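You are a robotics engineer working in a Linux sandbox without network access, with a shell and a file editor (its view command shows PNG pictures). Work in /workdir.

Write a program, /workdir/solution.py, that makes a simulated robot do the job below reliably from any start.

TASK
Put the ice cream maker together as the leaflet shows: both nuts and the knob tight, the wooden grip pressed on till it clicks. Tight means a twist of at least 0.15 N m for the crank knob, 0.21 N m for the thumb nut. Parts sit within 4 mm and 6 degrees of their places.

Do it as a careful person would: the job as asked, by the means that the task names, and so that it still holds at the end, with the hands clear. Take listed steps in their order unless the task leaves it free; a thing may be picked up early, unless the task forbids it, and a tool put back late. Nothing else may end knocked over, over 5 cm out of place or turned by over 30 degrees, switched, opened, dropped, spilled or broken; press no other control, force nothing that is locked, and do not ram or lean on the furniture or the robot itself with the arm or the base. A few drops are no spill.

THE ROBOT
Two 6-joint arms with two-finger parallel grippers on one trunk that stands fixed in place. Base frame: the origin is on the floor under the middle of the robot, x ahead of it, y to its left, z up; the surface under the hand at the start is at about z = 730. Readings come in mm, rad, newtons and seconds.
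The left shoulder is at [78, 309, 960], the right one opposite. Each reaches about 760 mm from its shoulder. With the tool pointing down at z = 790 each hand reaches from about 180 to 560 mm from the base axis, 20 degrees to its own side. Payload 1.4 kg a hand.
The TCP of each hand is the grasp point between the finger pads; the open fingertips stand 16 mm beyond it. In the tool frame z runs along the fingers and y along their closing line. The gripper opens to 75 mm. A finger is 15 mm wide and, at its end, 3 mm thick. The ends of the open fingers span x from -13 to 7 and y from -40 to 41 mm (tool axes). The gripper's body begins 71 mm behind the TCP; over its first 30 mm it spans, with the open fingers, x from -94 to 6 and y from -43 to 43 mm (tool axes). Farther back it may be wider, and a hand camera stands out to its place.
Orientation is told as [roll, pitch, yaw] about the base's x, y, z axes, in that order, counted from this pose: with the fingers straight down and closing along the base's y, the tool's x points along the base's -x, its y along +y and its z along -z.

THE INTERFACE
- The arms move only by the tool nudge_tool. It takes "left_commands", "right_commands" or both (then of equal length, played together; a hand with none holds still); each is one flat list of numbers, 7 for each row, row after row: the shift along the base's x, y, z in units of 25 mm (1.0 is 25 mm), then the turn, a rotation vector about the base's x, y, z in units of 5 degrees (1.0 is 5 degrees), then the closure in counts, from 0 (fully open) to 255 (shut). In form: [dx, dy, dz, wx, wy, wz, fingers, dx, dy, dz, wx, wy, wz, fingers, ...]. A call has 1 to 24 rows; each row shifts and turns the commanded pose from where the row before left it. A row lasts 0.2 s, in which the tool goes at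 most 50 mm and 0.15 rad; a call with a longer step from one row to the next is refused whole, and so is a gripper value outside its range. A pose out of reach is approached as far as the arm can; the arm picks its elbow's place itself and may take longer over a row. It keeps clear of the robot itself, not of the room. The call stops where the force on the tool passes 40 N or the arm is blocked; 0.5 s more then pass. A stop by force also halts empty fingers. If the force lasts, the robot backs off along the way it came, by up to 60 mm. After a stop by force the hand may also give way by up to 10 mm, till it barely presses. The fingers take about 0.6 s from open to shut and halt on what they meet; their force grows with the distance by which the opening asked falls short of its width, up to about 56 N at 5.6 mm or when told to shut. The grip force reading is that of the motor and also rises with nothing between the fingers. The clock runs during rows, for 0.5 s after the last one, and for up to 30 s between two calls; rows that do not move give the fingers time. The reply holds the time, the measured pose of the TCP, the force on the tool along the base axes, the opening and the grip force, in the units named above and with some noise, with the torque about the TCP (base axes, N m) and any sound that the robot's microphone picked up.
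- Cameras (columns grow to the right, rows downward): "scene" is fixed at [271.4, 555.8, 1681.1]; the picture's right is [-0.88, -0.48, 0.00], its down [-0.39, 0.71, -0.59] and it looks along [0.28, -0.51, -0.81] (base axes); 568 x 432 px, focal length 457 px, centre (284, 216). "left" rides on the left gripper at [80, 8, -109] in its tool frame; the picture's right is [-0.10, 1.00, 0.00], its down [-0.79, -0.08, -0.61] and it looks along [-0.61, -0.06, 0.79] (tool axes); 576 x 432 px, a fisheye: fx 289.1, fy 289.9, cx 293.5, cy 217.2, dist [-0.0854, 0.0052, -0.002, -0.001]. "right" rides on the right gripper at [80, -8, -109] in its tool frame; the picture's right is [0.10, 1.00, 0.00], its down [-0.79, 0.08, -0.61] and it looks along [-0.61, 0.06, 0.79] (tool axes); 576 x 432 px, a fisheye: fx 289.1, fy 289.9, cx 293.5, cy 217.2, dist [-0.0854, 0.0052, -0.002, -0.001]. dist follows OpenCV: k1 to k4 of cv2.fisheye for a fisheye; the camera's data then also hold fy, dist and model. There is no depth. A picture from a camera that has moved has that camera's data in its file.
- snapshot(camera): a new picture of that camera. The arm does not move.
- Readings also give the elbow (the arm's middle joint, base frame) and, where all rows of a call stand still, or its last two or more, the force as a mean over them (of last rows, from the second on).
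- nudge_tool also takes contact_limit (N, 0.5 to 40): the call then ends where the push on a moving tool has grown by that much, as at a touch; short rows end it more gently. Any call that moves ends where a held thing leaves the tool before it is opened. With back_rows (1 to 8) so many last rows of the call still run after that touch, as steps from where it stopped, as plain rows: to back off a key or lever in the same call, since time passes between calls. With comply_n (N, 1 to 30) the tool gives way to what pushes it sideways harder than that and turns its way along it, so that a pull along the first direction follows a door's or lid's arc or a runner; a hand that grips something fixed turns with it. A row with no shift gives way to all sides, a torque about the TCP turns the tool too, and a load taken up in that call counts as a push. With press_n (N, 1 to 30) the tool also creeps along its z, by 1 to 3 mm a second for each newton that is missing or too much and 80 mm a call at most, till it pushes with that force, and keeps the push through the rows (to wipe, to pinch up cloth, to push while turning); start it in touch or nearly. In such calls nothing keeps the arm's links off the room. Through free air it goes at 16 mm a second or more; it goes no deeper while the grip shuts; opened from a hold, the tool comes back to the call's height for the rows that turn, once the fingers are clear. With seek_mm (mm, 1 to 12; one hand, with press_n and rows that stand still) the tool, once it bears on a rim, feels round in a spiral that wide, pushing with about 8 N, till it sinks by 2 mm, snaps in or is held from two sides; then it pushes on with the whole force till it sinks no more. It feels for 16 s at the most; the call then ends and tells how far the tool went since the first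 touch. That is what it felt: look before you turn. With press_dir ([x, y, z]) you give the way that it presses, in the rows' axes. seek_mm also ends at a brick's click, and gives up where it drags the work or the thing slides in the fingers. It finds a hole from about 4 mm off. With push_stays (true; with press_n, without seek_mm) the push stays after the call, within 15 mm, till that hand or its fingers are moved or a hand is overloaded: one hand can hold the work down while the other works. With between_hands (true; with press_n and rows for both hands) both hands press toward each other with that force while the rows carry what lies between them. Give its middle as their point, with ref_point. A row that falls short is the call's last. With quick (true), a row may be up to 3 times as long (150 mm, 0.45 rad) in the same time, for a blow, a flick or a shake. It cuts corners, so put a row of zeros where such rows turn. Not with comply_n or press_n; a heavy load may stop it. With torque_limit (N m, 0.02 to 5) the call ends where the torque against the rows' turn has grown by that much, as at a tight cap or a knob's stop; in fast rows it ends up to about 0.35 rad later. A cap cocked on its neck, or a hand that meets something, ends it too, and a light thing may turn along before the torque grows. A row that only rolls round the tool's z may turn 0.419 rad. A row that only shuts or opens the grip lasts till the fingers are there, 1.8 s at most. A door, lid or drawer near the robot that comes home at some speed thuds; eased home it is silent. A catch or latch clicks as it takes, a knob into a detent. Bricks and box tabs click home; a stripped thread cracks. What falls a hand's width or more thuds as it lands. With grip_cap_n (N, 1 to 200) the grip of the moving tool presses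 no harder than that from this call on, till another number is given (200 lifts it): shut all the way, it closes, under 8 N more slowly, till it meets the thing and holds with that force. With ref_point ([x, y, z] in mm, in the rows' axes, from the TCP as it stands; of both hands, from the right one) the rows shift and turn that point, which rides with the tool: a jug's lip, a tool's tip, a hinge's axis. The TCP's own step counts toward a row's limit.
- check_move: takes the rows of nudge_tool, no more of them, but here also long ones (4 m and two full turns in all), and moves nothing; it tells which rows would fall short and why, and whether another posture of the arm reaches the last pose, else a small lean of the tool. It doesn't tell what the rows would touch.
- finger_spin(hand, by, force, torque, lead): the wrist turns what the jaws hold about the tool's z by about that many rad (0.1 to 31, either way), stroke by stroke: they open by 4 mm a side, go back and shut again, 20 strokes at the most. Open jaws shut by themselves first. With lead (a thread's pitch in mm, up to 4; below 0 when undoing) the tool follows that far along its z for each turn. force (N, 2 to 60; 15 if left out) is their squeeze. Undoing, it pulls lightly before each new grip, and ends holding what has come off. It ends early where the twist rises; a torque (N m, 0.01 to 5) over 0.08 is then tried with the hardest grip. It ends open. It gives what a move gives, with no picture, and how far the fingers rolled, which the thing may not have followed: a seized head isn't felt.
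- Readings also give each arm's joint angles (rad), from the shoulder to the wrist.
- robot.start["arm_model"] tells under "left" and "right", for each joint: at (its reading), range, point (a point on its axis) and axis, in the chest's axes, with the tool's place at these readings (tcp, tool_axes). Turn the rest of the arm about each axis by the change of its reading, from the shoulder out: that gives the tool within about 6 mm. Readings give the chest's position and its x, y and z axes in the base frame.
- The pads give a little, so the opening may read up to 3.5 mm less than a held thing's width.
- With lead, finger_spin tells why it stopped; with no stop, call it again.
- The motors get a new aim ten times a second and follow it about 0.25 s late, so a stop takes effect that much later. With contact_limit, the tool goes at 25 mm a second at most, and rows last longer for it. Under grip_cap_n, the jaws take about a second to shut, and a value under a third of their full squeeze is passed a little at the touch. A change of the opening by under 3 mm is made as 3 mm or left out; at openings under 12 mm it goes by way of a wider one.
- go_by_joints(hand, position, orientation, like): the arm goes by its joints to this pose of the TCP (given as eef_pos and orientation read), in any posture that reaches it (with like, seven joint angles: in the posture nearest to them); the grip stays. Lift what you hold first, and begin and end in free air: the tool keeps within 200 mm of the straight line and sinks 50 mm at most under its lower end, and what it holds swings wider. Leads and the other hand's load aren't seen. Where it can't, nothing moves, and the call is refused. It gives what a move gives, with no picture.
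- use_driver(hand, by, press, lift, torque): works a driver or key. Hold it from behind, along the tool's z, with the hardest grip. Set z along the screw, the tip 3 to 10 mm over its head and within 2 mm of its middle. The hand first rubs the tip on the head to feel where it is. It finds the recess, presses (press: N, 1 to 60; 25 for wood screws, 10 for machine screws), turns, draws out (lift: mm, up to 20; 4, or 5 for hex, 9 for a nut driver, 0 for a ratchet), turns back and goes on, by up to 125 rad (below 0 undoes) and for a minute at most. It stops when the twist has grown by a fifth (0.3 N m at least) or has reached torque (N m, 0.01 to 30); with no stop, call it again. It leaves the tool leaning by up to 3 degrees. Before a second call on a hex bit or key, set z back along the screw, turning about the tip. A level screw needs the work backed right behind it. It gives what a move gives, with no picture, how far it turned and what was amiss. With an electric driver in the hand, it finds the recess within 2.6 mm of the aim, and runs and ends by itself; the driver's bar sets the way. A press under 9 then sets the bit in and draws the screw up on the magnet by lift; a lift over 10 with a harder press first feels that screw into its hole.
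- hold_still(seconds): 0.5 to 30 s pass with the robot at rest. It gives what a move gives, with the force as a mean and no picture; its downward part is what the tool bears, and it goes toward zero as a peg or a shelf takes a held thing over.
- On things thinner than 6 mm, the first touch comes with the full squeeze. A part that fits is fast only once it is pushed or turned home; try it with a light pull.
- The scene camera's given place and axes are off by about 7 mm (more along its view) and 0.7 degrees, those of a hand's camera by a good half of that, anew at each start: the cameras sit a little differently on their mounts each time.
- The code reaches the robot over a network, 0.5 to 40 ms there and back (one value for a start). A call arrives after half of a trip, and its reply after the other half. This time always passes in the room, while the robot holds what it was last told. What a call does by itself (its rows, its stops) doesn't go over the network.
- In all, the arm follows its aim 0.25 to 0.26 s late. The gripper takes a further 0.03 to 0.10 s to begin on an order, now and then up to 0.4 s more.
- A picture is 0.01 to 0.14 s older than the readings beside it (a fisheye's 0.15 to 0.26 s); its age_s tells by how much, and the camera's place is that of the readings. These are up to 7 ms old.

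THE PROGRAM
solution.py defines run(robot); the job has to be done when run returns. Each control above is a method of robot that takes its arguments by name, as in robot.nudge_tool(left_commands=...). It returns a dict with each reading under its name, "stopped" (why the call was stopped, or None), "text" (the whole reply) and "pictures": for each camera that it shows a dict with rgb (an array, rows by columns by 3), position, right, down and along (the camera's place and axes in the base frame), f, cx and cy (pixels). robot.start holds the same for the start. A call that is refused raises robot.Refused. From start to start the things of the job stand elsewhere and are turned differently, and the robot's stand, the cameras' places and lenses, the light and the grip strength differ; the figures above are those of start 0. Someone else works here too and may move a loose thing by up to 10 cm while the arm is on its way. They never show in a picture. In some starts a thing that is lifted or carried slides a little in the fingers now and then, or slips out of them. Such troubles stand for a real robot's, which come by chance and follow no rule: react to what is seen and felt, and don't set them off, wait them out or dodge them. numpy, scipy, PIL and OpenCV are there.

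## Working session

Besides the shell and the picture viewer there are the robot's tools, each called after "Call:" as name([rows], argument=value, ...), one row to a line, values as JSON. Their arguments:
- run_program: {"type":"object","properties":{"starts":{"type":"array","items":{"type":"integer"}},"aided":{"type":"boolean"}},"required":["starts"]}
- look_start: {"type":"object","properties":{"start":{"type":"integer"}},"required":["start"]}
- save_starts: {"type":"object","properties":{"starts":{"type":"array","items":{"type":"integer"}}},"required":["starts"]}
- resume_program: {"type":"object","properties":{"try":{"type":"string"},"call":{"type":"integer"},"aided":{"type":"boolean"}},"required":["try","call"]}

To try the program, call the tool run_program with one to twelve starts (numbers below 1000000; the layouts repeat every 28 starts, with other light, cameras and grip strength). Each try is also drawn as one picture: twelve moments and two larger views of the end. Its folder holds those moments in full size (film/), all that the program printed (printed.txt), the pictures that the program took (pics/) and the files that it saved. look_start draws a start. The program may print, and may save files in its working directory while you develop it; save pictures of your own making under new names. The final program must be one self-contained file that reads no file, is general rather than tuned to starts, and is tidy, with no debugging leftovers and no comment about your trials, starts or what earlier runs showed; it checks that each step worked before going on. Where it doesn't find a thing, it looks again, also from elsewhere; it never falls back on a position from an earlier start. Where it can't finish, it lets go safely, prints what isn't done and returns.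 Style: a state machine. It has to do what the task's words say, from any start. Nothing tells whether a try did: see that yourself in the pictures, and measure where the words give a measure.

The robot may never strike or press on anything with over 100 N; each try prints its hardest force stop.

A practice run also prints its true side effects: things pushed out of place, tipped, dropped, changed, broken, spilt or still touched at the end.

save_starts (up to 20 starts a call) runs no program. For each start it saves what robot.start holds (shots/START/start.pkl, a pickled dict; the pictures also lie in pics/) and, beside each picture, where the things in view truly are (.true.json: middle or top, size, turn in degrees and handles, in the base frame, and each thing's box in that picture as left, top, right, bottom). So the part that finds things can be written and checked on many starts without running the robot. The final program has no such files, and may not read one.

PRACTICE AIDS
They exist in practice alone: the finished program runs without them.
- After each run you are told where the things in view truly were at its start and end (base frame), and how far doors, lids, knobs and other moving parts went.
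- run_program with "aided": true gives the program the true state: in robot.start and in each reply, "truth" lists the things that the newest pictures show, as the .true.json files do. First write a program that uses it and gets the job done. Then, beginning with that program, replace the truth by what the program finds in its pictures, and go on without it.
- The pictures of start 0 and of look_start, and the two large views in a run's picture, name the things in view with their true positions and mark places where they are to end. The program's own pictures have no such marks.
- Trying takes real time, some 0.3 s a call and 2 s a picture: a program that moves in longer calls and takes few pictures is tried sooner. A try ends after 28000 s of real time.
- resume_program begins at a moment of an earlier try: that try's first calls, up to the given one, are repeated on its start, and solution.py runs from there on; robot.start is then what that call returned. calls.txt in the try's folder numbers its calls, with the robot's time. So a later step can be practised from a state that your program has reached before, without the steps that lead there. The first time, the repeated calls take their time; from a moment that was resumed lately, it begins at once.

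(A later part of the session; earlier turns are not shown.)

```bash
cd /workdir && cat dev/src/10_geometry.py dev/src/20_meshes.py dev/src/25_shapes.py
```

```text
"""Puts the ice cream maker together as its leaflet shows.

The arms first calibrate themselves from the pictures of their hand cameras.
A state machine then fits one part after another. Each part is found in the
pictures, measured again in the fingers and checked in its place.

Units are mm, rad, N and s. A pose is a 4 x 4 matrix in the base frame.
"""
import itertools
from contextlib import suppress
from copy import copy
from dataclasses import dataclass, field, replace
from enum import Enum, auto
from functools import cached_property, lru_cache

import cv2
import numpy as np
from scipy import ndimage, sparse
from scipy.linalg import block_diag
from scipy.sparse.csgraph import connected_components, dijkstra
from scipy.spatial import cKDTree
from scipy.spatial.transform import Rotation

TABLE = 730.0
UP = np.array([0.0, 0.0, 1.0])
DEG = np.pi / 180


class Setback(Exception):
    """A step did not work out."""


# ---------------------------------------------------------------- geometry

def vec(*values):
    return np.array(values, float)


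def length(v):
    return np.linalg.norm(v, axis=-1)


def unit(v):
    return v / np.maximum(length(v), 1e-9)[..., None]


def wrap(angle, period=2 * np.pi):
    return (angle + period / 2) % period - period / 2


def heading(angle):
    return vec(np.cos(angle), np.sin(angle), 0)


def bearing(v):
    return np.arctan2(v[1], v[0])


def rot_x(a):
    c, s = np.cos(a), np.sin(a)
    return np.array([[1, 0, 0], [0, c, -s], [0, s, c]])


def rot_y(a):
    c, s = np.cos(a), np.sin(a)
    return np.array([[c, 0, s], [0, 1, 0], [-s, 0, c]])


def rot_z(a):
    c, s = np.cos(a), np.sin(a)
    return np.array([[c, -s, 0], [s, c, 0], [0, 0, 1]])


def rot(rotation_vector):
    return cv2.Rodrigues(np.array(rotation_vector, float))[0]


def rotation_vector(matrix):
    return Rotation.from_matrix(matrix).as_rotvec()


def skew(v):
    """The matrices of the cross product with v."""
    return np.cross(np.eye(3), v[..., None, :])


def pose(position=(0, 0, 0), rotation=np.eye(3)):
    T = np.eye(4)
    T[:3, :3], T[:3, 3] = rotation, position
    return T


def inverse(T):
    return pose(-T[:3, 3] @ T[:3, :3], T[:3, :3].T)


def apply(T, points):
    return np.asarray(points, float) @ T[:3, :3].T + T[:3, 3]


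def moved(T, shift=(0, 0, 0), turn=(0, 0, 0)):
    """T shifted, and turned about its own origin, in the base's axes."""
    return pose(T[:3, 3] + shift, rot(turn) @ T[:3, :3])


def raised(T, height):
    return moved(T, UP * height)


def spun(T, centre, angle):
    """T turned about the upright line through the centre."""
    return upright(centre, angle) @ pose(-centre) @ T


def between(a, b, share):
    shift, turn = difference(b, a)
    return moved(a, share * shift, share * turn)


def difference(goal, now):
    """The shift and the turn that bring the pose now to the goal."""
    return goal[:3, 3] - now[:3, 3], rotation_vector(goal[:3, :3] @ now[:3, :3].T)


def upright(position, yaw=0.0):
    return pose(position, rot_z(yaw))


def yaw_of(T):
    return bearing(T[:3, 0])


def levelled(T):
    return upright(T[:3, 3], yaw_of(T))


def tilt_of(T):
    return np.arccos(np.clip(T[2, 2], -1, 1))


def apart(a, b):
    """The level distance between two poses."""
    return length(a[:2, 3] - b[:2, 3])


FINGERS_DOWN = np.diag([-1.0, 1.0, -1.0])


def tool_axes(yaw, lean=0.0):
    """Fingers that point down and lean towards yaw, closing across it."""
    return rot_z(yaw) @ rot_y(-lean) @ FINGERS_DOWN


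# -------------------------------------------------------------- kinematics

JOINT_LOW = vec(-2.583, -1.536, 0.035, -1.536, 0.035, -2.059)
JOINT_HIGH = vec(3.019, 2.059, 2.62, 1.536, 3.107, 2.059)
UPPER_ARM, WRIST_LINK = 264.0, 74.0
FOREARM = vec(-60, 0, 245)
WRIST_TO_TCP = vec(44, 0, 166.3)


def arm_base(side):
    return vec(60, 300 * side, 960)


def body_gaps(points):
    """How far these points are from the robot's plate, its post and the feet of its arms."""
    x, y, z = points[:, 0], abs(points[:, 1]), points[:, 2]
    plate = length(np.maximum(np.column_stack([x - 172, y - 438, abs(z - 820) - 36]), 0))
    feet = np.hypot(np.maximum(np.hypot(x - 60, y - 300) - 64, 0), np.maximum(z - 1012, 0))
    return np.min([plate, feet, np.hypot(x + 63, y) - 50], 0)


def chain(side, q):
    """The tool's pose, a point on each joint's axis, and these axes."""
    base, turret = arm_base(side), rot_z(-side * q[0])
    shoulder = base + 20 * turret[:, 0]
    elbow = shoulder + UPPER_ARM * (turret @ rot_y(q[1]))[:, 2]
    wrist = elbow + turret @ rot_y(q[1] + q[2]) @ FOREARM
    link = turret @ rot_y(q[1] + q[2] + q[3])
    centre = wrist + WRIST_LINK * link[:, 2]
    hand = link @ rot_x(-side * (q[4] - np.pi / 2)) @ rot_z(-side * q[5])
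    points = np.array([base, shoulder, elbow, wrist, centre, centre])
    axes = np.array([-side * UP, *[turret[:, 1]] * 3, -side * link[:, 0], -side * hand[:, 2]])
    return pose(centre + hand @ WRIST_TO_TCP, hand), points, axes


def forward(side, q):
    return chain(side, q)[0]


def inverse_kinematics(side, T):
    """The joint angles with the elbow up, or None beyond the arm's length."""
    centre = apply(T, -WRIST_TO_TCP) - arm_base(side)
    azimuth = bearing(centre)
    hand = rot_z(-azimuth) @ T[:3, :3]
    pitch = np.arctan2(hand[0, 2], hand[2, 2]) % (2 * np.pi)
    swing = -np.arcsin(np.clip(hand[1, 2], -1, 1))
    roll = bearing((rot_x(-swing) @ rot_y(-pitch) @ hand)[:, 0])
    out = np.hypot(*centre[:2]) - 20 - WRIST_LINK * np.sin(pitch)
    up = centre[2] - WRIST_LINK * np.cos(pitch)
    fore = np.hypot(FOREARM[0], FOREARM[2])
    cosine = (out ** 2 + up ** 2 - UPPER_ARM ** 2 - fore ** 2) / (2 * UPPER_ARM * fore)
    if abs(cosine) > 1:
        return None
    bend = np.arccos(cosine)
    shoulder = np.arctan2(out, up) - np.arctan2(fore * np.sin(bend), UPPER_ARM + fore * cosine)
    elbow = bend + np.arctan2(-FOREARM[0], FOREARM[2])
    return vec(-side * azimuth, shoulder, elbow, pitch - shoulder - elbow,
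               np.pi / 2 - side * swing, -side * roll)


def jacobian(side, q, point):
    """The shift of a point on the hand, and its turn, for each joint."""
    _, points, axes = chain(side, q)
    return np.vstack([np.cross(axes, point - points).T, axes.T])


def sag(side, q, lag=np.zeros(6)):
    """How far the links stand from the motors by flex and by the gears' play."""
    T, points, axes = chain(side, q)
    centres = np.array([points[1], *(points[1:4] + points[2:5]) / 2, points[4],
                        apply(T, (-44, 0, -100))])
    weights = 9.81e-3 * vec(0, 1.2, 1.0, 0.4, 0.35, 0.7)
    carried = np.cumsum(weights[::-1])[::-1]
    lever = np.cumsum((weights[:, None] * centres)[::-1], 0)[::-1] - carried[:, None] * points
    torque = lever[:, 0] * axes[:, 1] - lever[:, 1] * axes[:, 0]
    loaded = np.tanh(torque / 0.05)
    return DEG * (vec(0, 0.04, 0, 0.37, 0.7, 0) * torque + vec(0, 0, 0, 0.15, 0.11, 0) * loaded
                  + vec(0.16, 0, 0, 0.14, 0.08, 0.07) * np.tanh(lag / 0.003) * (1 - loaded ** 2))


def nominal_mount(side):
    """The hand camera's pose in the tool frame: x right, y down, z along."""
    along = unit(vec(-0.6082, -0.0597 * side, 0.7914))
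    down = unit(np.cross(along, vec(-0.0976 * side, 0.9952, 0)))
    return pose((80.1, 7.85 * side, -109.3), np.column_stack([np.cross(down, along), down, along]))


# ------------------------------------------------------------------ meshes

def loft(rings, hollow=False):
    """The solid through a row of rings. A hollow one joins its last ring to its first."""
    rings = np.array(rings, float)
    if not hollow:
        middles = rings[[0, -1]].mean(1, keepdims=True)
        ends = middles + 1e-4 * (rings[[0, -1]] - middles)
        rings = np.concatenate([ends[:1], rings, ends[1:]])
    a = np.arange(rings.size // 3).reshape(rings.shape[:2])
    b, d = np.roll(a, -1, 1), np.roll(a, -1, 0)
    c = np.roll(b, -1, 0)
    faces = np.concatenate([np.stack([a, b, c], -1), np.stack([a, c, d], -1)]).reshape(-1, 3)
    vertices = rings.reshape(-1, 3)
    return vertices, faces if np.linalg.det(vertices[faces]).sum() > 0 else faces[:, ::-1]


def lathe(*profile, sides=36, hollow=False, x=0.0, phase=0.5):
    """A solid of revolution from (radius, height) pairs, its axis at x."""
    angles = (np.arange(sides) + phase) * 2 * np.pi / sides
    return loft([np.column_stack([x + r * np.cos(angles), r * np.sin(angles), np.full(sides, z)])
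                 for r, z in profile], hollow)


def rectangle(xs, ys, z):
    return [(xs[0], ys[0], z), (xs[1], ys[0], z), (xs[1], ys[1], z), (xs[0], ys[1], z)]


def box(xs, ys, zs):
    return loft([rectangle(xs, ys, z) for z in zs])


def placed(T, solid):
    return apply(T, solid[0]), solid[1]


def around(count, *solids):
    """Copies of the solids, evenly turned about z."""
    return [placed(upright((0, 0, 0), 2 * np.pi * k / count), solid)
            for k in range(count) for solid in solids]


class Mesh:
    """Closed solids, with the edges that a camera can see of them."""

    def __init__(self, *solids):
        self.solids = solids
        starts = np.cumsum([0] + [len(vertices) for vertices, _ in solids])
        self.vertices = np.vstack([vertices for vertices, _ in solids])
        faces = np.vstack([faces + start for (_, faces), start in zip(solids, starts)])
        corners = self.vertices[faces]
        normals = np.cross(corners[:, 1] - corners[:, 0], corners[:, 2] - corners[:, 0])
        real = length(normals) > 0.05
        self.normals = unit(normals)
        self.levels = (self.normals * corners[:, 0]).sum(1)
        self.corners, self.real = corners, real
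        sides = np.sort(np.stack([faces, np.roll(faces, 1, 1)], -1).reshape(-1, 2), 1)
        order = np.lexsort(sides.T)
        edges, beside = sides[order[::2]], order.reshape(-1, 2) // 3
        keep = real[beside].all(1)
        self.edges, self.beside = edges[keep], beside[keep]
        self.sharp = self.normals[self.beside].prod(1).sum(1) < np.cos(38 * DEG)

    @lru_cache(None)
    def skin(self, step):
        """Points on the surface, about step apart."""
        points = []
        for a, b, c in self.corners[self.real]:
            count = int(max(length(b - a), length(c - a)) / step * 1.5) + 1
            u, v = np.nonzero(np.tri(count + 1)[::-1])
            points.append(a + (np.outer(u, b - a) + np.outer(v, c - a)) / count)
        points = np.vstack(points)
        return points[np.unique((points / step).round(), axis=0, return_index=True)[1]]

    def facing(self, eye):
        return self.normals @ eye > self.levels

    def outline(self, eye, step, most):
        """Points on the creases and contours seen from the eye, and their directions."""
        front = self.facing(eye)[self.beside]
        edges = self.edges[(front[:, 0] != front[:, 1]) | (self.sharp & front.any(1))]
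        a, b = self.vertices[edges[:, 0]], self.vertices[edges[:, 1]]
        spans = np.r_[0, np.cumsum(length(unit(a - eye) - unit(b - eye)))]
        count = int(np.clip(spans[-1] / step, 1, most))
        at = np.interp((np.arange(count) + 0.5) / count * spans[-1], spans, np.arange(len(spans)))
        index = at.astype(int)
        return a[index] + (at - index)[:, None] * (b - a)[index], unit(b - a)[index]

    def hides(self, eye, points):
        """Which of the points lie behind this mesh."""
        front = self.facing(eye) & self.real
        corners = (self.corners[front] - eye).astype(np.float32)
        rays = (points - eye).astype(np.float32)
        walls = np.cross(corners, np.roll(corners, 1, 1))
        within = (rays @ walls[:, 0].T >= 0) & (rays @ walls[:, 1].T >= 0)
        ray, face = np.nonzero(within & (rays @ walls[:, 2].T >= 0))
        normals = self.normals[front][face]
        share = (normals * corners[face, 0]).sum(1) / np.minimum((normals * rays[ray]).sum(1), -1e-6)
        hidden = np.zeros(len(points), bool)
        hidden[ray[(1 - share) * length(rays[ray]) > 1.0]] = True
        return hidden


# ------------------------------------------------------------------ shapes

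FINGER_SECTIONS = [(15.7, -5.8, 0, 2.85), (-10.7, -29.5, 0.9, 7.45),
                   (-49.2, -62, 3.25, 23.4), (-66, -90, 4, 23.5)]
PALM = Mesh(box((-94, 7), (-62, 62), (-80, -58)), box((-72, -14), (-30, 30), (-150, -80)))


@lru_cache(None)
def fingers(opening):
    return Mesh(*[loft([rectangle((back, 6), side * (opening / 2 + vec(inner, outer)), z)
                        for z, back, inner, outer in FINGER_SECTIONS]) for side in (1, -1)])


def ring(*profile, **options):
    return lathe(*profile, hollow=True, **options)


def square(half, z):
    return rectangle((-half, half), (-half, half), z)


@dataclass(eq=False)
class Shape:
    """A kind of part, with its underside at z = 0.

    It looks the same after a turn by period, or after any turn if that is 0.
    It is searched for by its outline at the height level, and by its tint
    against the table: redness, blueness and brightness. On the table it lies
    in the pose rest.
    """
    name: str
    mesh: Mesh
    period: float
    level: float
    tint: tuple
    rest: np.ndarray = field(default_factory=pose)


STUD_X, CRANK_PIN_X = 108.0, 72.3

TUB = Shape("tub", Mesh(
    ring((85.1, 0), (95, 149.3), (83.2, 149.3), (73.8, 11.2), (73.8, 0), sides=18, phase=0),
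    ring((66.4, 11.2), (66.4, 33.2), (61, 33.2), (51.1, 19), (51.1, 11.2), sides=24),
    lathe((74, 0), (74, 11), sides=18, phase=0),
    *around(2, loft([rectangle((93.6, x), (-17.35, 17.35), z)
                     for x, z in ((100.6, 128.4), (100.6, 171.7), (123.8, 171.7), (123.8, 180))]),
            lathe((4, 180), (4, 199.8), (2.8, 201), sides=16, x=STUD_X))), np.pi, 180, (-0.3, -0.15, -0.6))
CAN = Shape("can", Mesh(lathe((50, 0), (50, 145), (47.9, 145), (47.9, 2))), 0, 145, (0, 0, -0.5))
DASHER = Shape("dasher", Mesh(
    lathe((9.6, 0), (9.6, 14.3), (6.8, 14.3), (6.8, 202.4), sides=20),
    loft([square(4.4, 202.4), square(4.4, 211.8), square(3.2, 215)]),
    lathe((2.7, 215), (2.7, 224), sides=12),
    *around(4, box((6, 44.1), (-2.6, 2.6), (0, 5.3)), box((6, 44.1), (-2.6, 2.6), (105.2, 110.1))),
    *around(2, box((32.6, 44.1), (-2.55, 2.55), (5.3, 105.2)),
            box((-1.2, 1.2), (20.1, 29.85), (5.3, 105.2)))), np.pi, 110, (0, 0, -0.3))
LID = Shape("lid", Mesh(ring((54, 0), (54, 11.8), (16, 11.8), (16, 28), (7.5, 28), (7.5, 0))),
            0, 13, (0, 0, 0))
FRAME = Shape("top frame", Mesh(
    ring((17.9, 9.4), (17.9, 24.5), (15, 27.7), (7.7, 27.7), (7.7, 9.4), sides=24),
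    box((-123.9, 123.9), (-17.9, 17.9), (0, 9.4)),
    *around(2, loft([rectangle((17.5, x), (-2.8, 2.8), z) for x, z in ((80, 9.4), (17.6, 21.3))]),
            lathe((4.8, 9.3), (4.8, 9.5), sides=16, x=STUD_X))), np.pi, 9, (-0.35, -0.15, -0.6))
NUT = Shape("thumb nut", Mesh(ring((7.9, 0), (7.9, 5.2), (13.86, 5.2), (13.86, 14), (3.9, 14), (3.9, 0),
                                   sides=24)), 0, 13, (0.2, -0.7, -0.3))
BUSHING = Shape("bushing", Mesh(ring((15.04, 0), (15.04, 8.9), (7.2, 8.9), (7.2, 0), sides=24)),
                0, 9, (0, -0.05, 0.3))
CRANK = Shape("crank", Mesh(
    loft([square(11.45, 0), square(11.45, 11), square(4.8, 11), square(4.8, 0)], hollow=True),
    box((11.45, 81.6), (-7.5, 7.5), (0, 8.7)),
    lathe((3.9, 8.7), (3.9, 34.2), (2.6, 35.5), sides=12, x=CRANK_PIN_X)), 2 * np.pi, 9, (0.65, 0, -0.8))
KNOB = Shape("knob", Mesh(lathe((11.8, 0), (11.8, 14), (7.9, 19), sides=24)), 0, 13, (0, 0, -1.3))
GRIP = Shape("wooden grip", Mesh(lathe((4.5, 28), (4.5, 0), (11, 0), (11, 28), (13, 40), (11, 49), (6.5, 52),
                                       sides=24)), 2 * np.pi, 13, (0.2, -0.3, -0.1),
             pose((-26, 0, 11), rot_y(87 * DEG)))
TABLE_TOP = Shape("table", Mesh(box((-347, 347), (-598, 598), (-1, 0))), np.pi, 0, (0, 0, 0))
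```

```bash
cd /workdir && cat dev/src/30_pictures.py dev/src/40_fitting.py dev/src/50_calibration.py dev/src/55_finding.py
```

```text
# ---------------------------------------------------------------- pictures

class Lens:
    """The fisheye of a hand camera."""

    def __init__(self, shot):
        self.focus = 1.001 * vec(shot["f"], shot["fy"])
        self.centre = vec(shot["cx"] + 0.6, shot["cy"] + 0.5)
        self.size = shot["rgb"].shape[:2]
        self.terms = [*np.array(shot["dist"])[::-1], 1.0]

    def bend(self, angle):
        return angle * np.polyval(np.array(self.terms, angle.dtype), angle * angle)

    def project(self, points):
        radius = np.hypot(points[..., 0], points[..., 1]) + 1e-9
        scale = self.bend(np.minimum(np.arctan2(radius, points[..., 2]), 1.6)) / radius
        return points[..., :2] * scale[..., None] * self.focus + self.centre

    def rays(self, pixels):
        plane = (pixels - self.centre) / self.focus
        angles = np.linspace(0, 1.6, 2000)
        angle = np.interp(length(plane), self.bend(angles), angles)[..., None]
        return np.concatenate([unit(plane) * np.sin(angle), np.cos(angle)], -1)

    def covers(self, pixels):
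        inside = (pixels > 3) & (pixels < vec(*self.size[::-1]) - 4)
        return inside.all(-1) & (length(pixels - self.centre) < 278)


def read(image, pixels):
    """The image's values at a table of pixel places."""
    return cv2.remap(image, pixels.astype(np.float32), None, cv2.INTER_LINEAR)


def grain_of(image):
    """The edges as vectors of twice their angle, of a length that levels off at 1."""
    dx, dy = (cv2.Scharr(image, -1, *way, scale=1 / 32) for way in ((1, 0), (0, 1)))
    channels = np.ones(3, np.float32)
    a, b = (dx * dx - dy * dy) @ channels, 2 * (dx * dy) @ channels
    return np.stack([a, b], -1) / (np.hypot(a, b) + 4.0 ** 2)[..., None]


def doubled(normals):
    return np.stack([normals[..., 0] ** 2 - normals[..., 1] ** 2,
                     2 * normals[..., 0] * normals[..., 1]], -1)


@dataclass(eq=False)
class Picture:
    rgb: np.ndarray
    lens: Lens
    side: int
    joints: np.ndarray
    opening: float
    tool: np.ndarray
    camera: np.ndarray

    @cached_property
    def tones(self):
        """The colours, smoothed and with the dark ones spread out."""
        return cv2.GaussianBlur(255 * (self.rgb.astype(np.float32) / 255 + 0.02) ** 0.65, (0, 0), 0.7)

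    @cached_property
    def grain(self):
        return grain_of(self.tones)

    @cached_property
    def tints(self):
        """Redness, blueness and brightness against the bright, grey table top."""
        red, green, blue = cv2.split(np.log(self.tones))
        tints = np.dstack([red - green, blue - green, green]) / 0.65
        sample = tints[::4, ::4].reshape(-1, 3)
        grey = sample[(length(sample[:, :2]) < 0.25) & (sample[:, 2] > np.percentile(sample[:, 2], 65))]
        return tints - np.median(grey if len(grey) else sample, 0)

    @property
    def eye(self):
        return self.camera[:3, 3]

    def project(self, points):
        return self.lens.project(apply(inverse(self.camera), points))

    def hand(self, but=None):
        """The meshes of the hand that bears the camera, with their pose."""
        return [(mesh, self.tool) for mesh in (fingers(round(self.opening)), PALM) if mesh is not but]

    def mask(self, scenery, margin):
        """The pixels that show neither the hand nor the scenery."""
        mask = np.zeros(self.lens.size, np.uint8)
        cv2.circle(mask, np.intp(self.lens.centre), 280, 1, -1)
        shares = np.linspace(0, 1, 4, endpoint=False)[:, None]
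        for mesh, T in [*scenery, *self.hand()]:
            corners = mesh.corners[mesh.facing(apply(inverse(T), self.eye)) & mesh.real][:, :, None]
            rims = corners + shares * (np.roll(corners, 1, 1) - corners)
            rims = self.project(apply(T, rims.reshape(len(corners), -1, 3)))
            for rim in rims[self.lens.covers(rims).any(1)]:
                cv2.fillPoly(mask, [np.int32(rim.round())], 0)
        return cv2.erode(mask, np.ones((2 * margin + 1,) * 2), borderValue=0)

    def sees(self, points, scenery):
        """Which points are in the picture and hidden by no (mesh, pose) of the scenery."""
        seen = self.lens.covers(self.project(points))
        for mesh, T in scenery:
            local = inverse(T)
            seen[seen] = ~mesh.hides(apply(local, self.eye), apply(local, points[seen]))
        return seen


# ------------------------------------------------- fitting meshes to pictures

def spread(shift=0.0, rise=0.0, tilt=0.0, spin=0.0):
    """The covariance of a pose, from mm and degrees."""
    return np.diag((vec(shift, shift, rise, tilt * DEG, tilt * DEG, spin * DEG) + 1e-5) ** 2)


def play(T, pivot, shifts, turns):
    """The covariance of the pose T from mm along, and degrees about, the axes of the pose pivot."""
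    axes, none = pivot[:3, :3], np.zeros((3, 3))
    root = np.block([[axes * shifts, skew(pivot[:3, 3] - T[:3, 3]) @ axes * turns * DEG],
                     [none, axes * turns * DEG]])
    return root @ root.T + spread()


@dataclass
class Fit:
    pose: np.ndarray
    support: float = 0.0
    count: int = 0
    covariance: np.ndarray = None


class Trace:
    """The outline of a mesh in one picture, and how it moves with the mesh's pose."""

    def __init__(self, mesh, T, picture, scenery, most):
        self.picture = picture
        eye = apply(inverse(T), picture.eye)
        points, directions = mesh.outline(eye, 0.008, most)
        keep = ~mesh.hides(eye, points)
        points, directions = apply(T, points[keep]), directions[keep] @ T[:3, :3].T
        sight = points - picture.eye
        aside = 0.008 * length(sight)[:, None] * unit(np.cross(sight, directions))
        keep = picture.sees(np.vstack([points + aside, points - aside]), scenery).reshape(2, -1).all(0)
        self.points, directions = points[keep], directions[keep]
        self.pixels = picture.project(self.points)
        flow = np.stack([picture.project(self.points + 0.01 * axis) - self.pixels
                         for axis in np.eye(3)], -1) / 0.01
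        self.normals = unit(np.einsum("nij,nj->ni", flow, directions))[:, ::-1] * (1, -1)
        self.flow = np.concatenate([flow, -flow @ skew(self.points - T[:3, 3])], -1)
        self.rates = np.einsum("ni,nij->nj", self.normals, self.flow)

    def supports(self, changes, blur):
        """How well the outline lies on edges after each of these changes of the pose."""
        grain = cv2.GaussianBlur(self.picture.grain, (0, 0), blur)
        pixels = self.pixels + (changes @ self.flow.reshape(-1, 6).T).reshape(len(changes), -1, 2)
        return np.einsum("kni,ni->k", read(grain, pixels), doubled(self.normals))

    def peaks(self, reach):
        """The places of the edges across the outline, and their strengths."""
        steps = np.arange(-reach - 1, reach + 1.01, 0.5)
        across = self.pixels[:, None] + steps[:, None] * self.normals[:, None]
        along = self.normals[:, None, ::-1] * (1, -1)
        strips = [read(self.picture.tones, across + k * along) for k in (-1.2, 0, 1.2)]
        mean = sum(strips) / 3
        slope = length(mean[:, 2:] - mean[:, :-2])
        askew = length(strips[2] - strips[0])[:, 2:-2] / 2.4
        before, here, after = slope[:, :-2], slope[:, 1:-1], slope[:, 2:]
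        places = steps[2:-2] + 0.25 * (after - before) / np.maximum(2 * here - before - after, 1e-6)
        peak = (here > before) & (here >= after)
        return np.where(peak, places, 99), peak * here ** 2 / (here ** 2 + 4.0 ** 2 + 6 * askew ** 2)


def traces_of(mesh, T, pictures, scenery, most):
    traces = [Trace(mesh, T, picture, [*scenery, *picture.hand(but=mesh)], most)
              for picture in pictures]
    return [trace for trace in traces if len(trace.pixels) > 3]


def refine(mesh, prior, T, doubt, pictures, scenery, reaches=(4, 2.5, 2)):
    """Draws the mesh's outline onto the nearest edges, from the pose T on."""
    stiffness, result = np.linalg.inv(doubt), Fit(prior, covariance=doubt)
    for reach in reaches:
        traces = traces_of(mesh, T, pictures, scenery, 700)
        if not traces:
            break
        places, strengths = map(np.vstack, zip(*[trace.peaks(reach) for trace in traces]))
        rates, rows = np.vstack([trace.rates for trace in traces]), np.arange(len(places))
        gone, change = np.concatenate(difference(T, prior)), np.zeros(6)
        for width in np.geomspace(reach / 2, max(reach / 4, 0.6), 6):
            misses = places - (rates @ change)[:, None]
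            likely = strengths * np.exp(-0.5 * (misses / width) ** 2)
            best = likely.argmax(1)
            weighted = rates.T * likely[rows, best]
            information = stiffness + weighted @ rates
            change = np.linalg.solve(information, weighted @ places[rows, best] - stiffness @ gone)
        T = moved(T, change[:3], change[3:])
        result = Fit(T, likely.max(1).mean(), len(rows), np.linalg.inv(information))
    return result


def fit(mesh, prior, doubt, pictures, scenery=()):
    """The pose near the prior, within the covariance doubt, that suits the pictures best."""
    traces = traces_of(mesh, prior, pictures, scenery, 250)
    if not traces:
        return Fit(prior, covariance=doubt)
    draws = np.random.default_rng(0).normal(size=(1000, 6)) @ np.linalg.cholesky(doubt).T
    changes = draws * np.linspace(0, 1.6, 1000)[:, None]
    for blur, share in ((2.2, 0.3), (1.5, 0.12)):
        best = np.argsort(-sum(trace.supports(changes, blur) for trace in traces))[:20]
        changes = np.vstack([changes[best], changes[best].repeat(25, 0) + share * draws[:500]])
    scores = sum(trace.supports(changes, 1.0) for trace in traces)
    rates = np.vstack([trace.rates for trace in traces])
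    results = []
    while len(results) < 3 and np.isfinite(scores.max()):
        change = changes[scores.argmax()]
        start = moved(prior, change[:3], change[3:])
        results.append(refine(mesh, prior, start, doubt, pictures, scenery))
        scores[np.abs((changes - change) @ rates.T).mean(1) < 2] = -np.inf
    return max(results, key=lambda result: result.support)


# ------------------------------------------------------------- calibration

def see_fingers(pictures):
    """Where the fingers stand from where the camera's nominal mount would show them."""
    camera = nominal_mount(pictures[0].side)
    still = replace(pictures[0], rgb=np.median([picture.rgb for picture in pictures], 0),
                    tool=pose(), camera=camera)
    root = np.block([[camera[:3, :3] * (2.5, 2.5, 4.5), skew(camera[:3, 3]) * 0.3 * DEG],
                     [np.zeros((3, 3)), np.eye(3) * 0.3 * DEG]])
    return fit(fingers(round(still.opening)), pose(), root @ root.T, [still])


def features_of(picture):
    grey = cv2.cvtColor(np.clip(picture.tones, 0, 255), cv2.COLOR_RGB2GRAY).astype(np.uint8)
    detector = cv2.SIFT_create(1200, contrastThreshold=0.02, enable_precise_upscale=True)
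    spots, looks = detector.detectAndCompute(grey, picture.mask([], 12))
    return picture.lens.rays(np.array([spot.pt for spot in spots])), np.sqrt(looks / looks.sum(1)[:, None])


def matches(a, b, features_a, features_b):
    """The pairs of features that show the same spot in two pictures."""
    (rays_a, looks_a), (rays_b, looks_b) = features_a, features_b
    unlike = 1.0001 - looks_a @ looks_b.T
    i, j = np.arange(len(rays_a)), unlike.argmin(1)
    first, second = np.partition(unlike, 1, 1)[:, :2].T
    plane = np.cross(rays_a @ a.camera[:3, :3].T, rays_b[j] @ b.camera[:3, :3].T)
    good = (unlike.argmin(0)[j] == i) & (first < 0.6 * second)
    good &= abs(plane @ unit(a.eye - b.eye)) < 0.2
    i, j = i[good], j[good]
    if len(i) >= 15:
        agree = cv2.findEssentialMat(rays_a[i, :2] / rays_a[i, 2:], rays_b[j, :2] / rays_b[j, 2:],
                                     np.eye(3), cv2.USAC_ACCURATE, 0.999, 0.005)[1]
        if agree is not None and agree.sum() >= 15:
            return np.column_stack([i, j])[agree.ravel() > 0]
    return np.zeros((0, 2), int)


def sightings_in(pictures):
    """For spots of the room seen three times or more: picture, spot and ray of each sighting."""
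    features = [features_of(picture) for picture in pictures]
    starts = np.cumsum([0] + [len(rays) for rays, _ in features])
    pairs = np.vstack([matches(pictures[i], pictures[j], features[i], features[j]) + starts[[i, j]]
                       for i, j in itertools.combinations(range(len(pictures)), 2)])
    links = sparse.coo_matrix((np.ones(len(pairs)), pairs.T), shape=(starts[-1],) * 2)
    spot = connected_components(links, directed=False)[1]
    view = np.repeat(np.arange(len(pictures)), np.diff(starts))
    both = spot * len(pictures) + view
    keep = np.bincount(both)[both] == 1
    keep &= np.bincount(spot, keep)[spot] >= 3
    rays = np.vstack([rays for rays, _ in features])
    return view[keep], np.unique(spot[keep], return_inverse=True)[1], rays[keep]


def block_rows(blocks, columns):
    """A sparse matrix with one block in each row of blocks."""
    return sparse.bsr_matrix((blocks, columns, np.arange(len(blocks) + 1))).tocsr()


def calibrate(pictures):
    """Each arm's joint offsets and camera mount, by bundle adjustment of its pictures.

    The unknowns are, for each arm, six joint offsets and six corrections to what
    the fingers tell of the mount, then six small joint errors for each picture.
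    The pictures get their corrected poses. The spots of the room are returned too.
    """
    hands = {side: see_fingers([p for p in pictures if p.side == side]) for side in (1, -1)}
    stiffness = block_diag(*[block for hand in hands.values() for block in (
        np.eye(6) / (3 * DEG) ** 2, np.linalg.inv(hand.covariance + spread(0.2, 0.3, 0.03, 0.03)))],
        np.eye(6 * len(pictures)) / (0.1 * DEG) ** 2)
    x = np.zeros((4 + len(pictures), 6))

    def mount(side):
        return inverse(moved(hands[side].pose, x[2 - side, :3], x[2 - side, 3:])) @ nominal_mount(side)

    def place_cameras():
        rates = np.zeros((len(pictures), 6, *x.shape))
        for k, p in enumerate(pictures):
            q = p.joints + x[1 - p.side] + x[4 + k]
            p.tool = forward(p.side, q)
            p.camera = p.tool @ mount(p.side)
            axes = p.tool[:3, :3]
            rates[k, :, 1 - p.side] = rates[k, :, 4 + k] = jacobian(p.side, q, p.eye)
            rates[k, :, 2 - p.side] = np.block([[-axes, skew(p.eye - p.tool[:3, 3]) @ axes],
                                                [np.zeros((3, 3)), -axes]])
        cameras = np.array([p.camera for p in pictures])[view]
        return cameras[:, :3, 3], np.einsum("nij,nj->ni", cameras[:, :3, :3], rays), rates.reshape(-1, x.size)

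    def per_spot(values):
        sums = np.zeros((spot.max() + 1, *values.shape[1:]))
        np.add.at(sums, spot, values)
        return sums

    view, spot, rays = sightings_in(pictures)
    eyes, seen, rates = place_cameras()
    across = np.eye(3) * 1.002 - seen[:, :, None] * seen[:, None]
    spots = np.linalg.solve(per_spot(across), per_spot(across @ (eyes + 1000 * seen)[..., None]))[..., 0]
    for tolerance in np.r_[np.geomspace(0.08, 0.0015, 22), [0.0015] * 8]:
        distance = length(spots[spot] - eyes)[:, None, None]
        expected = unit(spots[spot] - eyes)
        misses = length(expected - seen)
        weights = (tolerance ** 2 + misses ** 2)[:, None, None] ** -0.5
        by_spot = weights * (np.eye(3) - expected[:, :, None] * expected[:, None]) / distance
        own = per_spot(by_spot.transpose(0, 2, 1) @ by_spot + np.eye(3) / (0.5 * distance) ** 2)
        own = block_rows(np.linalg.inv(own), np.arange(len(own)))
        by_view = block_rows(np.concatenate([-by_spot, weights * skew(seen)], 2), view)
        by_view.resize(by_view.shape[0], len(rates))
        by_spot, errors = block_rows(by_spot, spot), (weights[:, 0] * (expected - seen)).ravel()
        shared, pull = by_view.T @ by_spot, by_spot.T @ errors
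        reduced = (by_view.T @ by_view - shared @ own @ shared.T).toarray()
        step = -np.linalg.solve(stiffness + rates.T @ reduced @ rates, stiffness @ x.ravel()
                                + rates.T @ (by_view.T @ errors - shared @ (own @ pull)))
        spots -= (own @ (pull + shared.T @ (rates @ step))).reshape(-1, 3)
        x += step.reshape(x.shape)
        eyes, seen, rates = place_cameras()
    if np.median(np.bincount(view, misses < 0.004)) < 20:
        raise Setback("the cameras' pictures do not agree")
    agreeing = (misses < 0.003)[:, None]
    sure = (per_spot(agreeing)[:, 0] >= 3) & (length(per_spot(agreeing * seen)) < 0.985 * per_spot(agreeing)[:, 0])
    return {side: (x[1 - side], mount(side)) for side in hands}, spots[sure]


# ----------------------------------------------------------------- finding

def lying(shape, T):
    """The shape's pose on the table at the place and turn of the level pose T."""
    return upright((*T[:2, 3], TABLE), yaw_of(T)) @ shape.rest


def middle_of(shape, T):
    return apply(T, (shape.mesh.vertices.min(0) + shape.mesh.vertices.max(0)) / 2)


def views_of(shape, T, pictures, scenery, most):
    """The nearest pictures that show a good share of the shape."""
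    points = apply(T, shape.mesh.vertices[::len(shape.mesh.vertices) // 20 + 1])
    near = sorted(pictures, key=lambda picture: length(picture.eye - middle_of(shape, T)))
    good = (picture for picture in near if picture.sees(points, [*scenery, *picture.hand()]).mean() > 0.5)
    return list(itertools.islice(good, most))


class Overview:
    """Pictures laid onto level planes over a patch of the room, and merged."""

    def __init__(self, pictures, scenery, low, high, step=2.0):
        self.pictures, self.low, self.step = pictures, vec(*low), step
        self.size = 8 * np.ceil((vec(*high) - low) / step / 8).astype(int)
        self.masks = [picture.mask(scenery, 3) for picture in pictures]

    @lru_cache(3)
    def layer(self, level):
        """The edges, the tints and the weight of the pictures at this height over the table."""
        cells = np.stack(np.meshgrid(*map(np.arange, self.size // 8)), -1) * 8 + 3.5
        points = np.dstack([self.low + cells * self.step, np.full(cells.shape[:2], TABLE + level)])
        sums = np.zeros((*self.size[::-1], 6), np.float32)
        for picture, mask in zip(self.pictures, self.masks):
            distance = length(points - picture.eye)
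            weight = (picture.eye[2] - TABLE - level) / distance * (400 / distance) ** 2
            pixels, weight = (cv2.resize(table.astype(np.float32), self.size)
                              for table in (picture.project(points), np.maximum(weight, 0)))
            weight *= read(mask, pixels)
            layers = np.dstack([grain_of(read(picture.tones, pixels)), read(picture.tints, pixels),
                                np.ones_like(weight)])
            sums += layers * weight[..., None]
        return sums[..., :2] / (sums[..., 5:] + 0.05), sums[..., 2:5] / (sums[..., 5:] + 1e-6)

    def footprint(self, shape, yaw):
        """The shape from above, down to its level."""
        corners = apply(upright((0, 0, 0), yaw) @ shape.rest, shape.mesh.corners)
        upward = shape.mesh.normals @ shape.rest[2, :3] > 0.1
        half = int(length(corners[..., :2]).max() / self.step) + 4
        image = np.zeros((3 * (2 * half + 1),) * 2, np.uint8)
        for face in corners[upward & (corners[..., 2].max(1) > shape.level - 3)]:
            cv2.fillPoly(image, [np.int32((3 * (face[:, :2] / self.step + half) + 1).round())], 255)
        return cv2.resize(image, None, fx=1 / 3, fy=1 / 3, interpolation=cv2.INTER_AREA) / np.float32(255)

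    def candidates(self, shape, count):
        """The poses at which the edges and the tint suit the shape best."""
        grain, tints = self.layer(shape.level)
        planes = cv2.split(cv2.GaussianBlur(grain, (0, 0), 1.0))
        suits = np.exp(-0.5 * length((tints - shape.tint) / (0.2, 0.25, 0.7)) ** 2).astype(np.float32)
        radius = length(apply(shape.rest, shape.mesh.vertices)[:, :2]).max()
        yaws = np.arange(0, shape.period + 1e-6, min(3 * self.step / radius, 0.25))
        best, best_yaw = np.zeros((2, *suits.shape), np.float32)
        for yaw in yaws:
            footprint = self.footprint(shape, yaw)
            edges = grain_of(cv2.merge([10 * footprint] * 3))
            score = sum(cv2.filter2D(plane, -1, edge / length(edges).sum(), borderType=cv2.BORDER_CONSTANT)
                        for plane, edge in zip(planes, cv2.split(edges)))
            score *= 0.2 + cv2.filter2D(suits, -1, footprint / footprint.sum())
            best_yaw[score > best] = yaw
            best = np.maximum(best, score)
        for _ in range(count):
            row, column = np.unravel_index(best.argmax(), best.shape)
            yield best[row, column], upright((*self.low + vec(column, row) * self.step, TABLE), best_yaw[row, column])
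            cv2.circle(best, (int(column), int(row)), int(15 / self.step) + 2, -1, -1)

    def find(self, shape, scenery, doubt, taken=()):
        """The best fit of the shape here, away from the places taken. None if nothing fits."""
        best, best_merit = None, 0
        for score, T in self.candidates(shape, 6):
            if score < best_merit or score < 0.1:
                break
            if any(length(T[:2, 3] - place[:2]) < 20 for place in taken):
                continue
            views = views_of(shape, T @ shape.rest, self.pictures, scenery, 6)
            for turn in (0, np.pi) if shape is GRIP else (0, np.pi / 2) if shape is DASHER else (0,):
                result = fit(shape.mesh, T @ pose(rotation=rot_z(turn)) @ shape.rest, doubt, views, scenery)
                if result.support > 0.3 and score * result.support > best_merit:
                    best, best_merit = result, score * result.support
        return best
```

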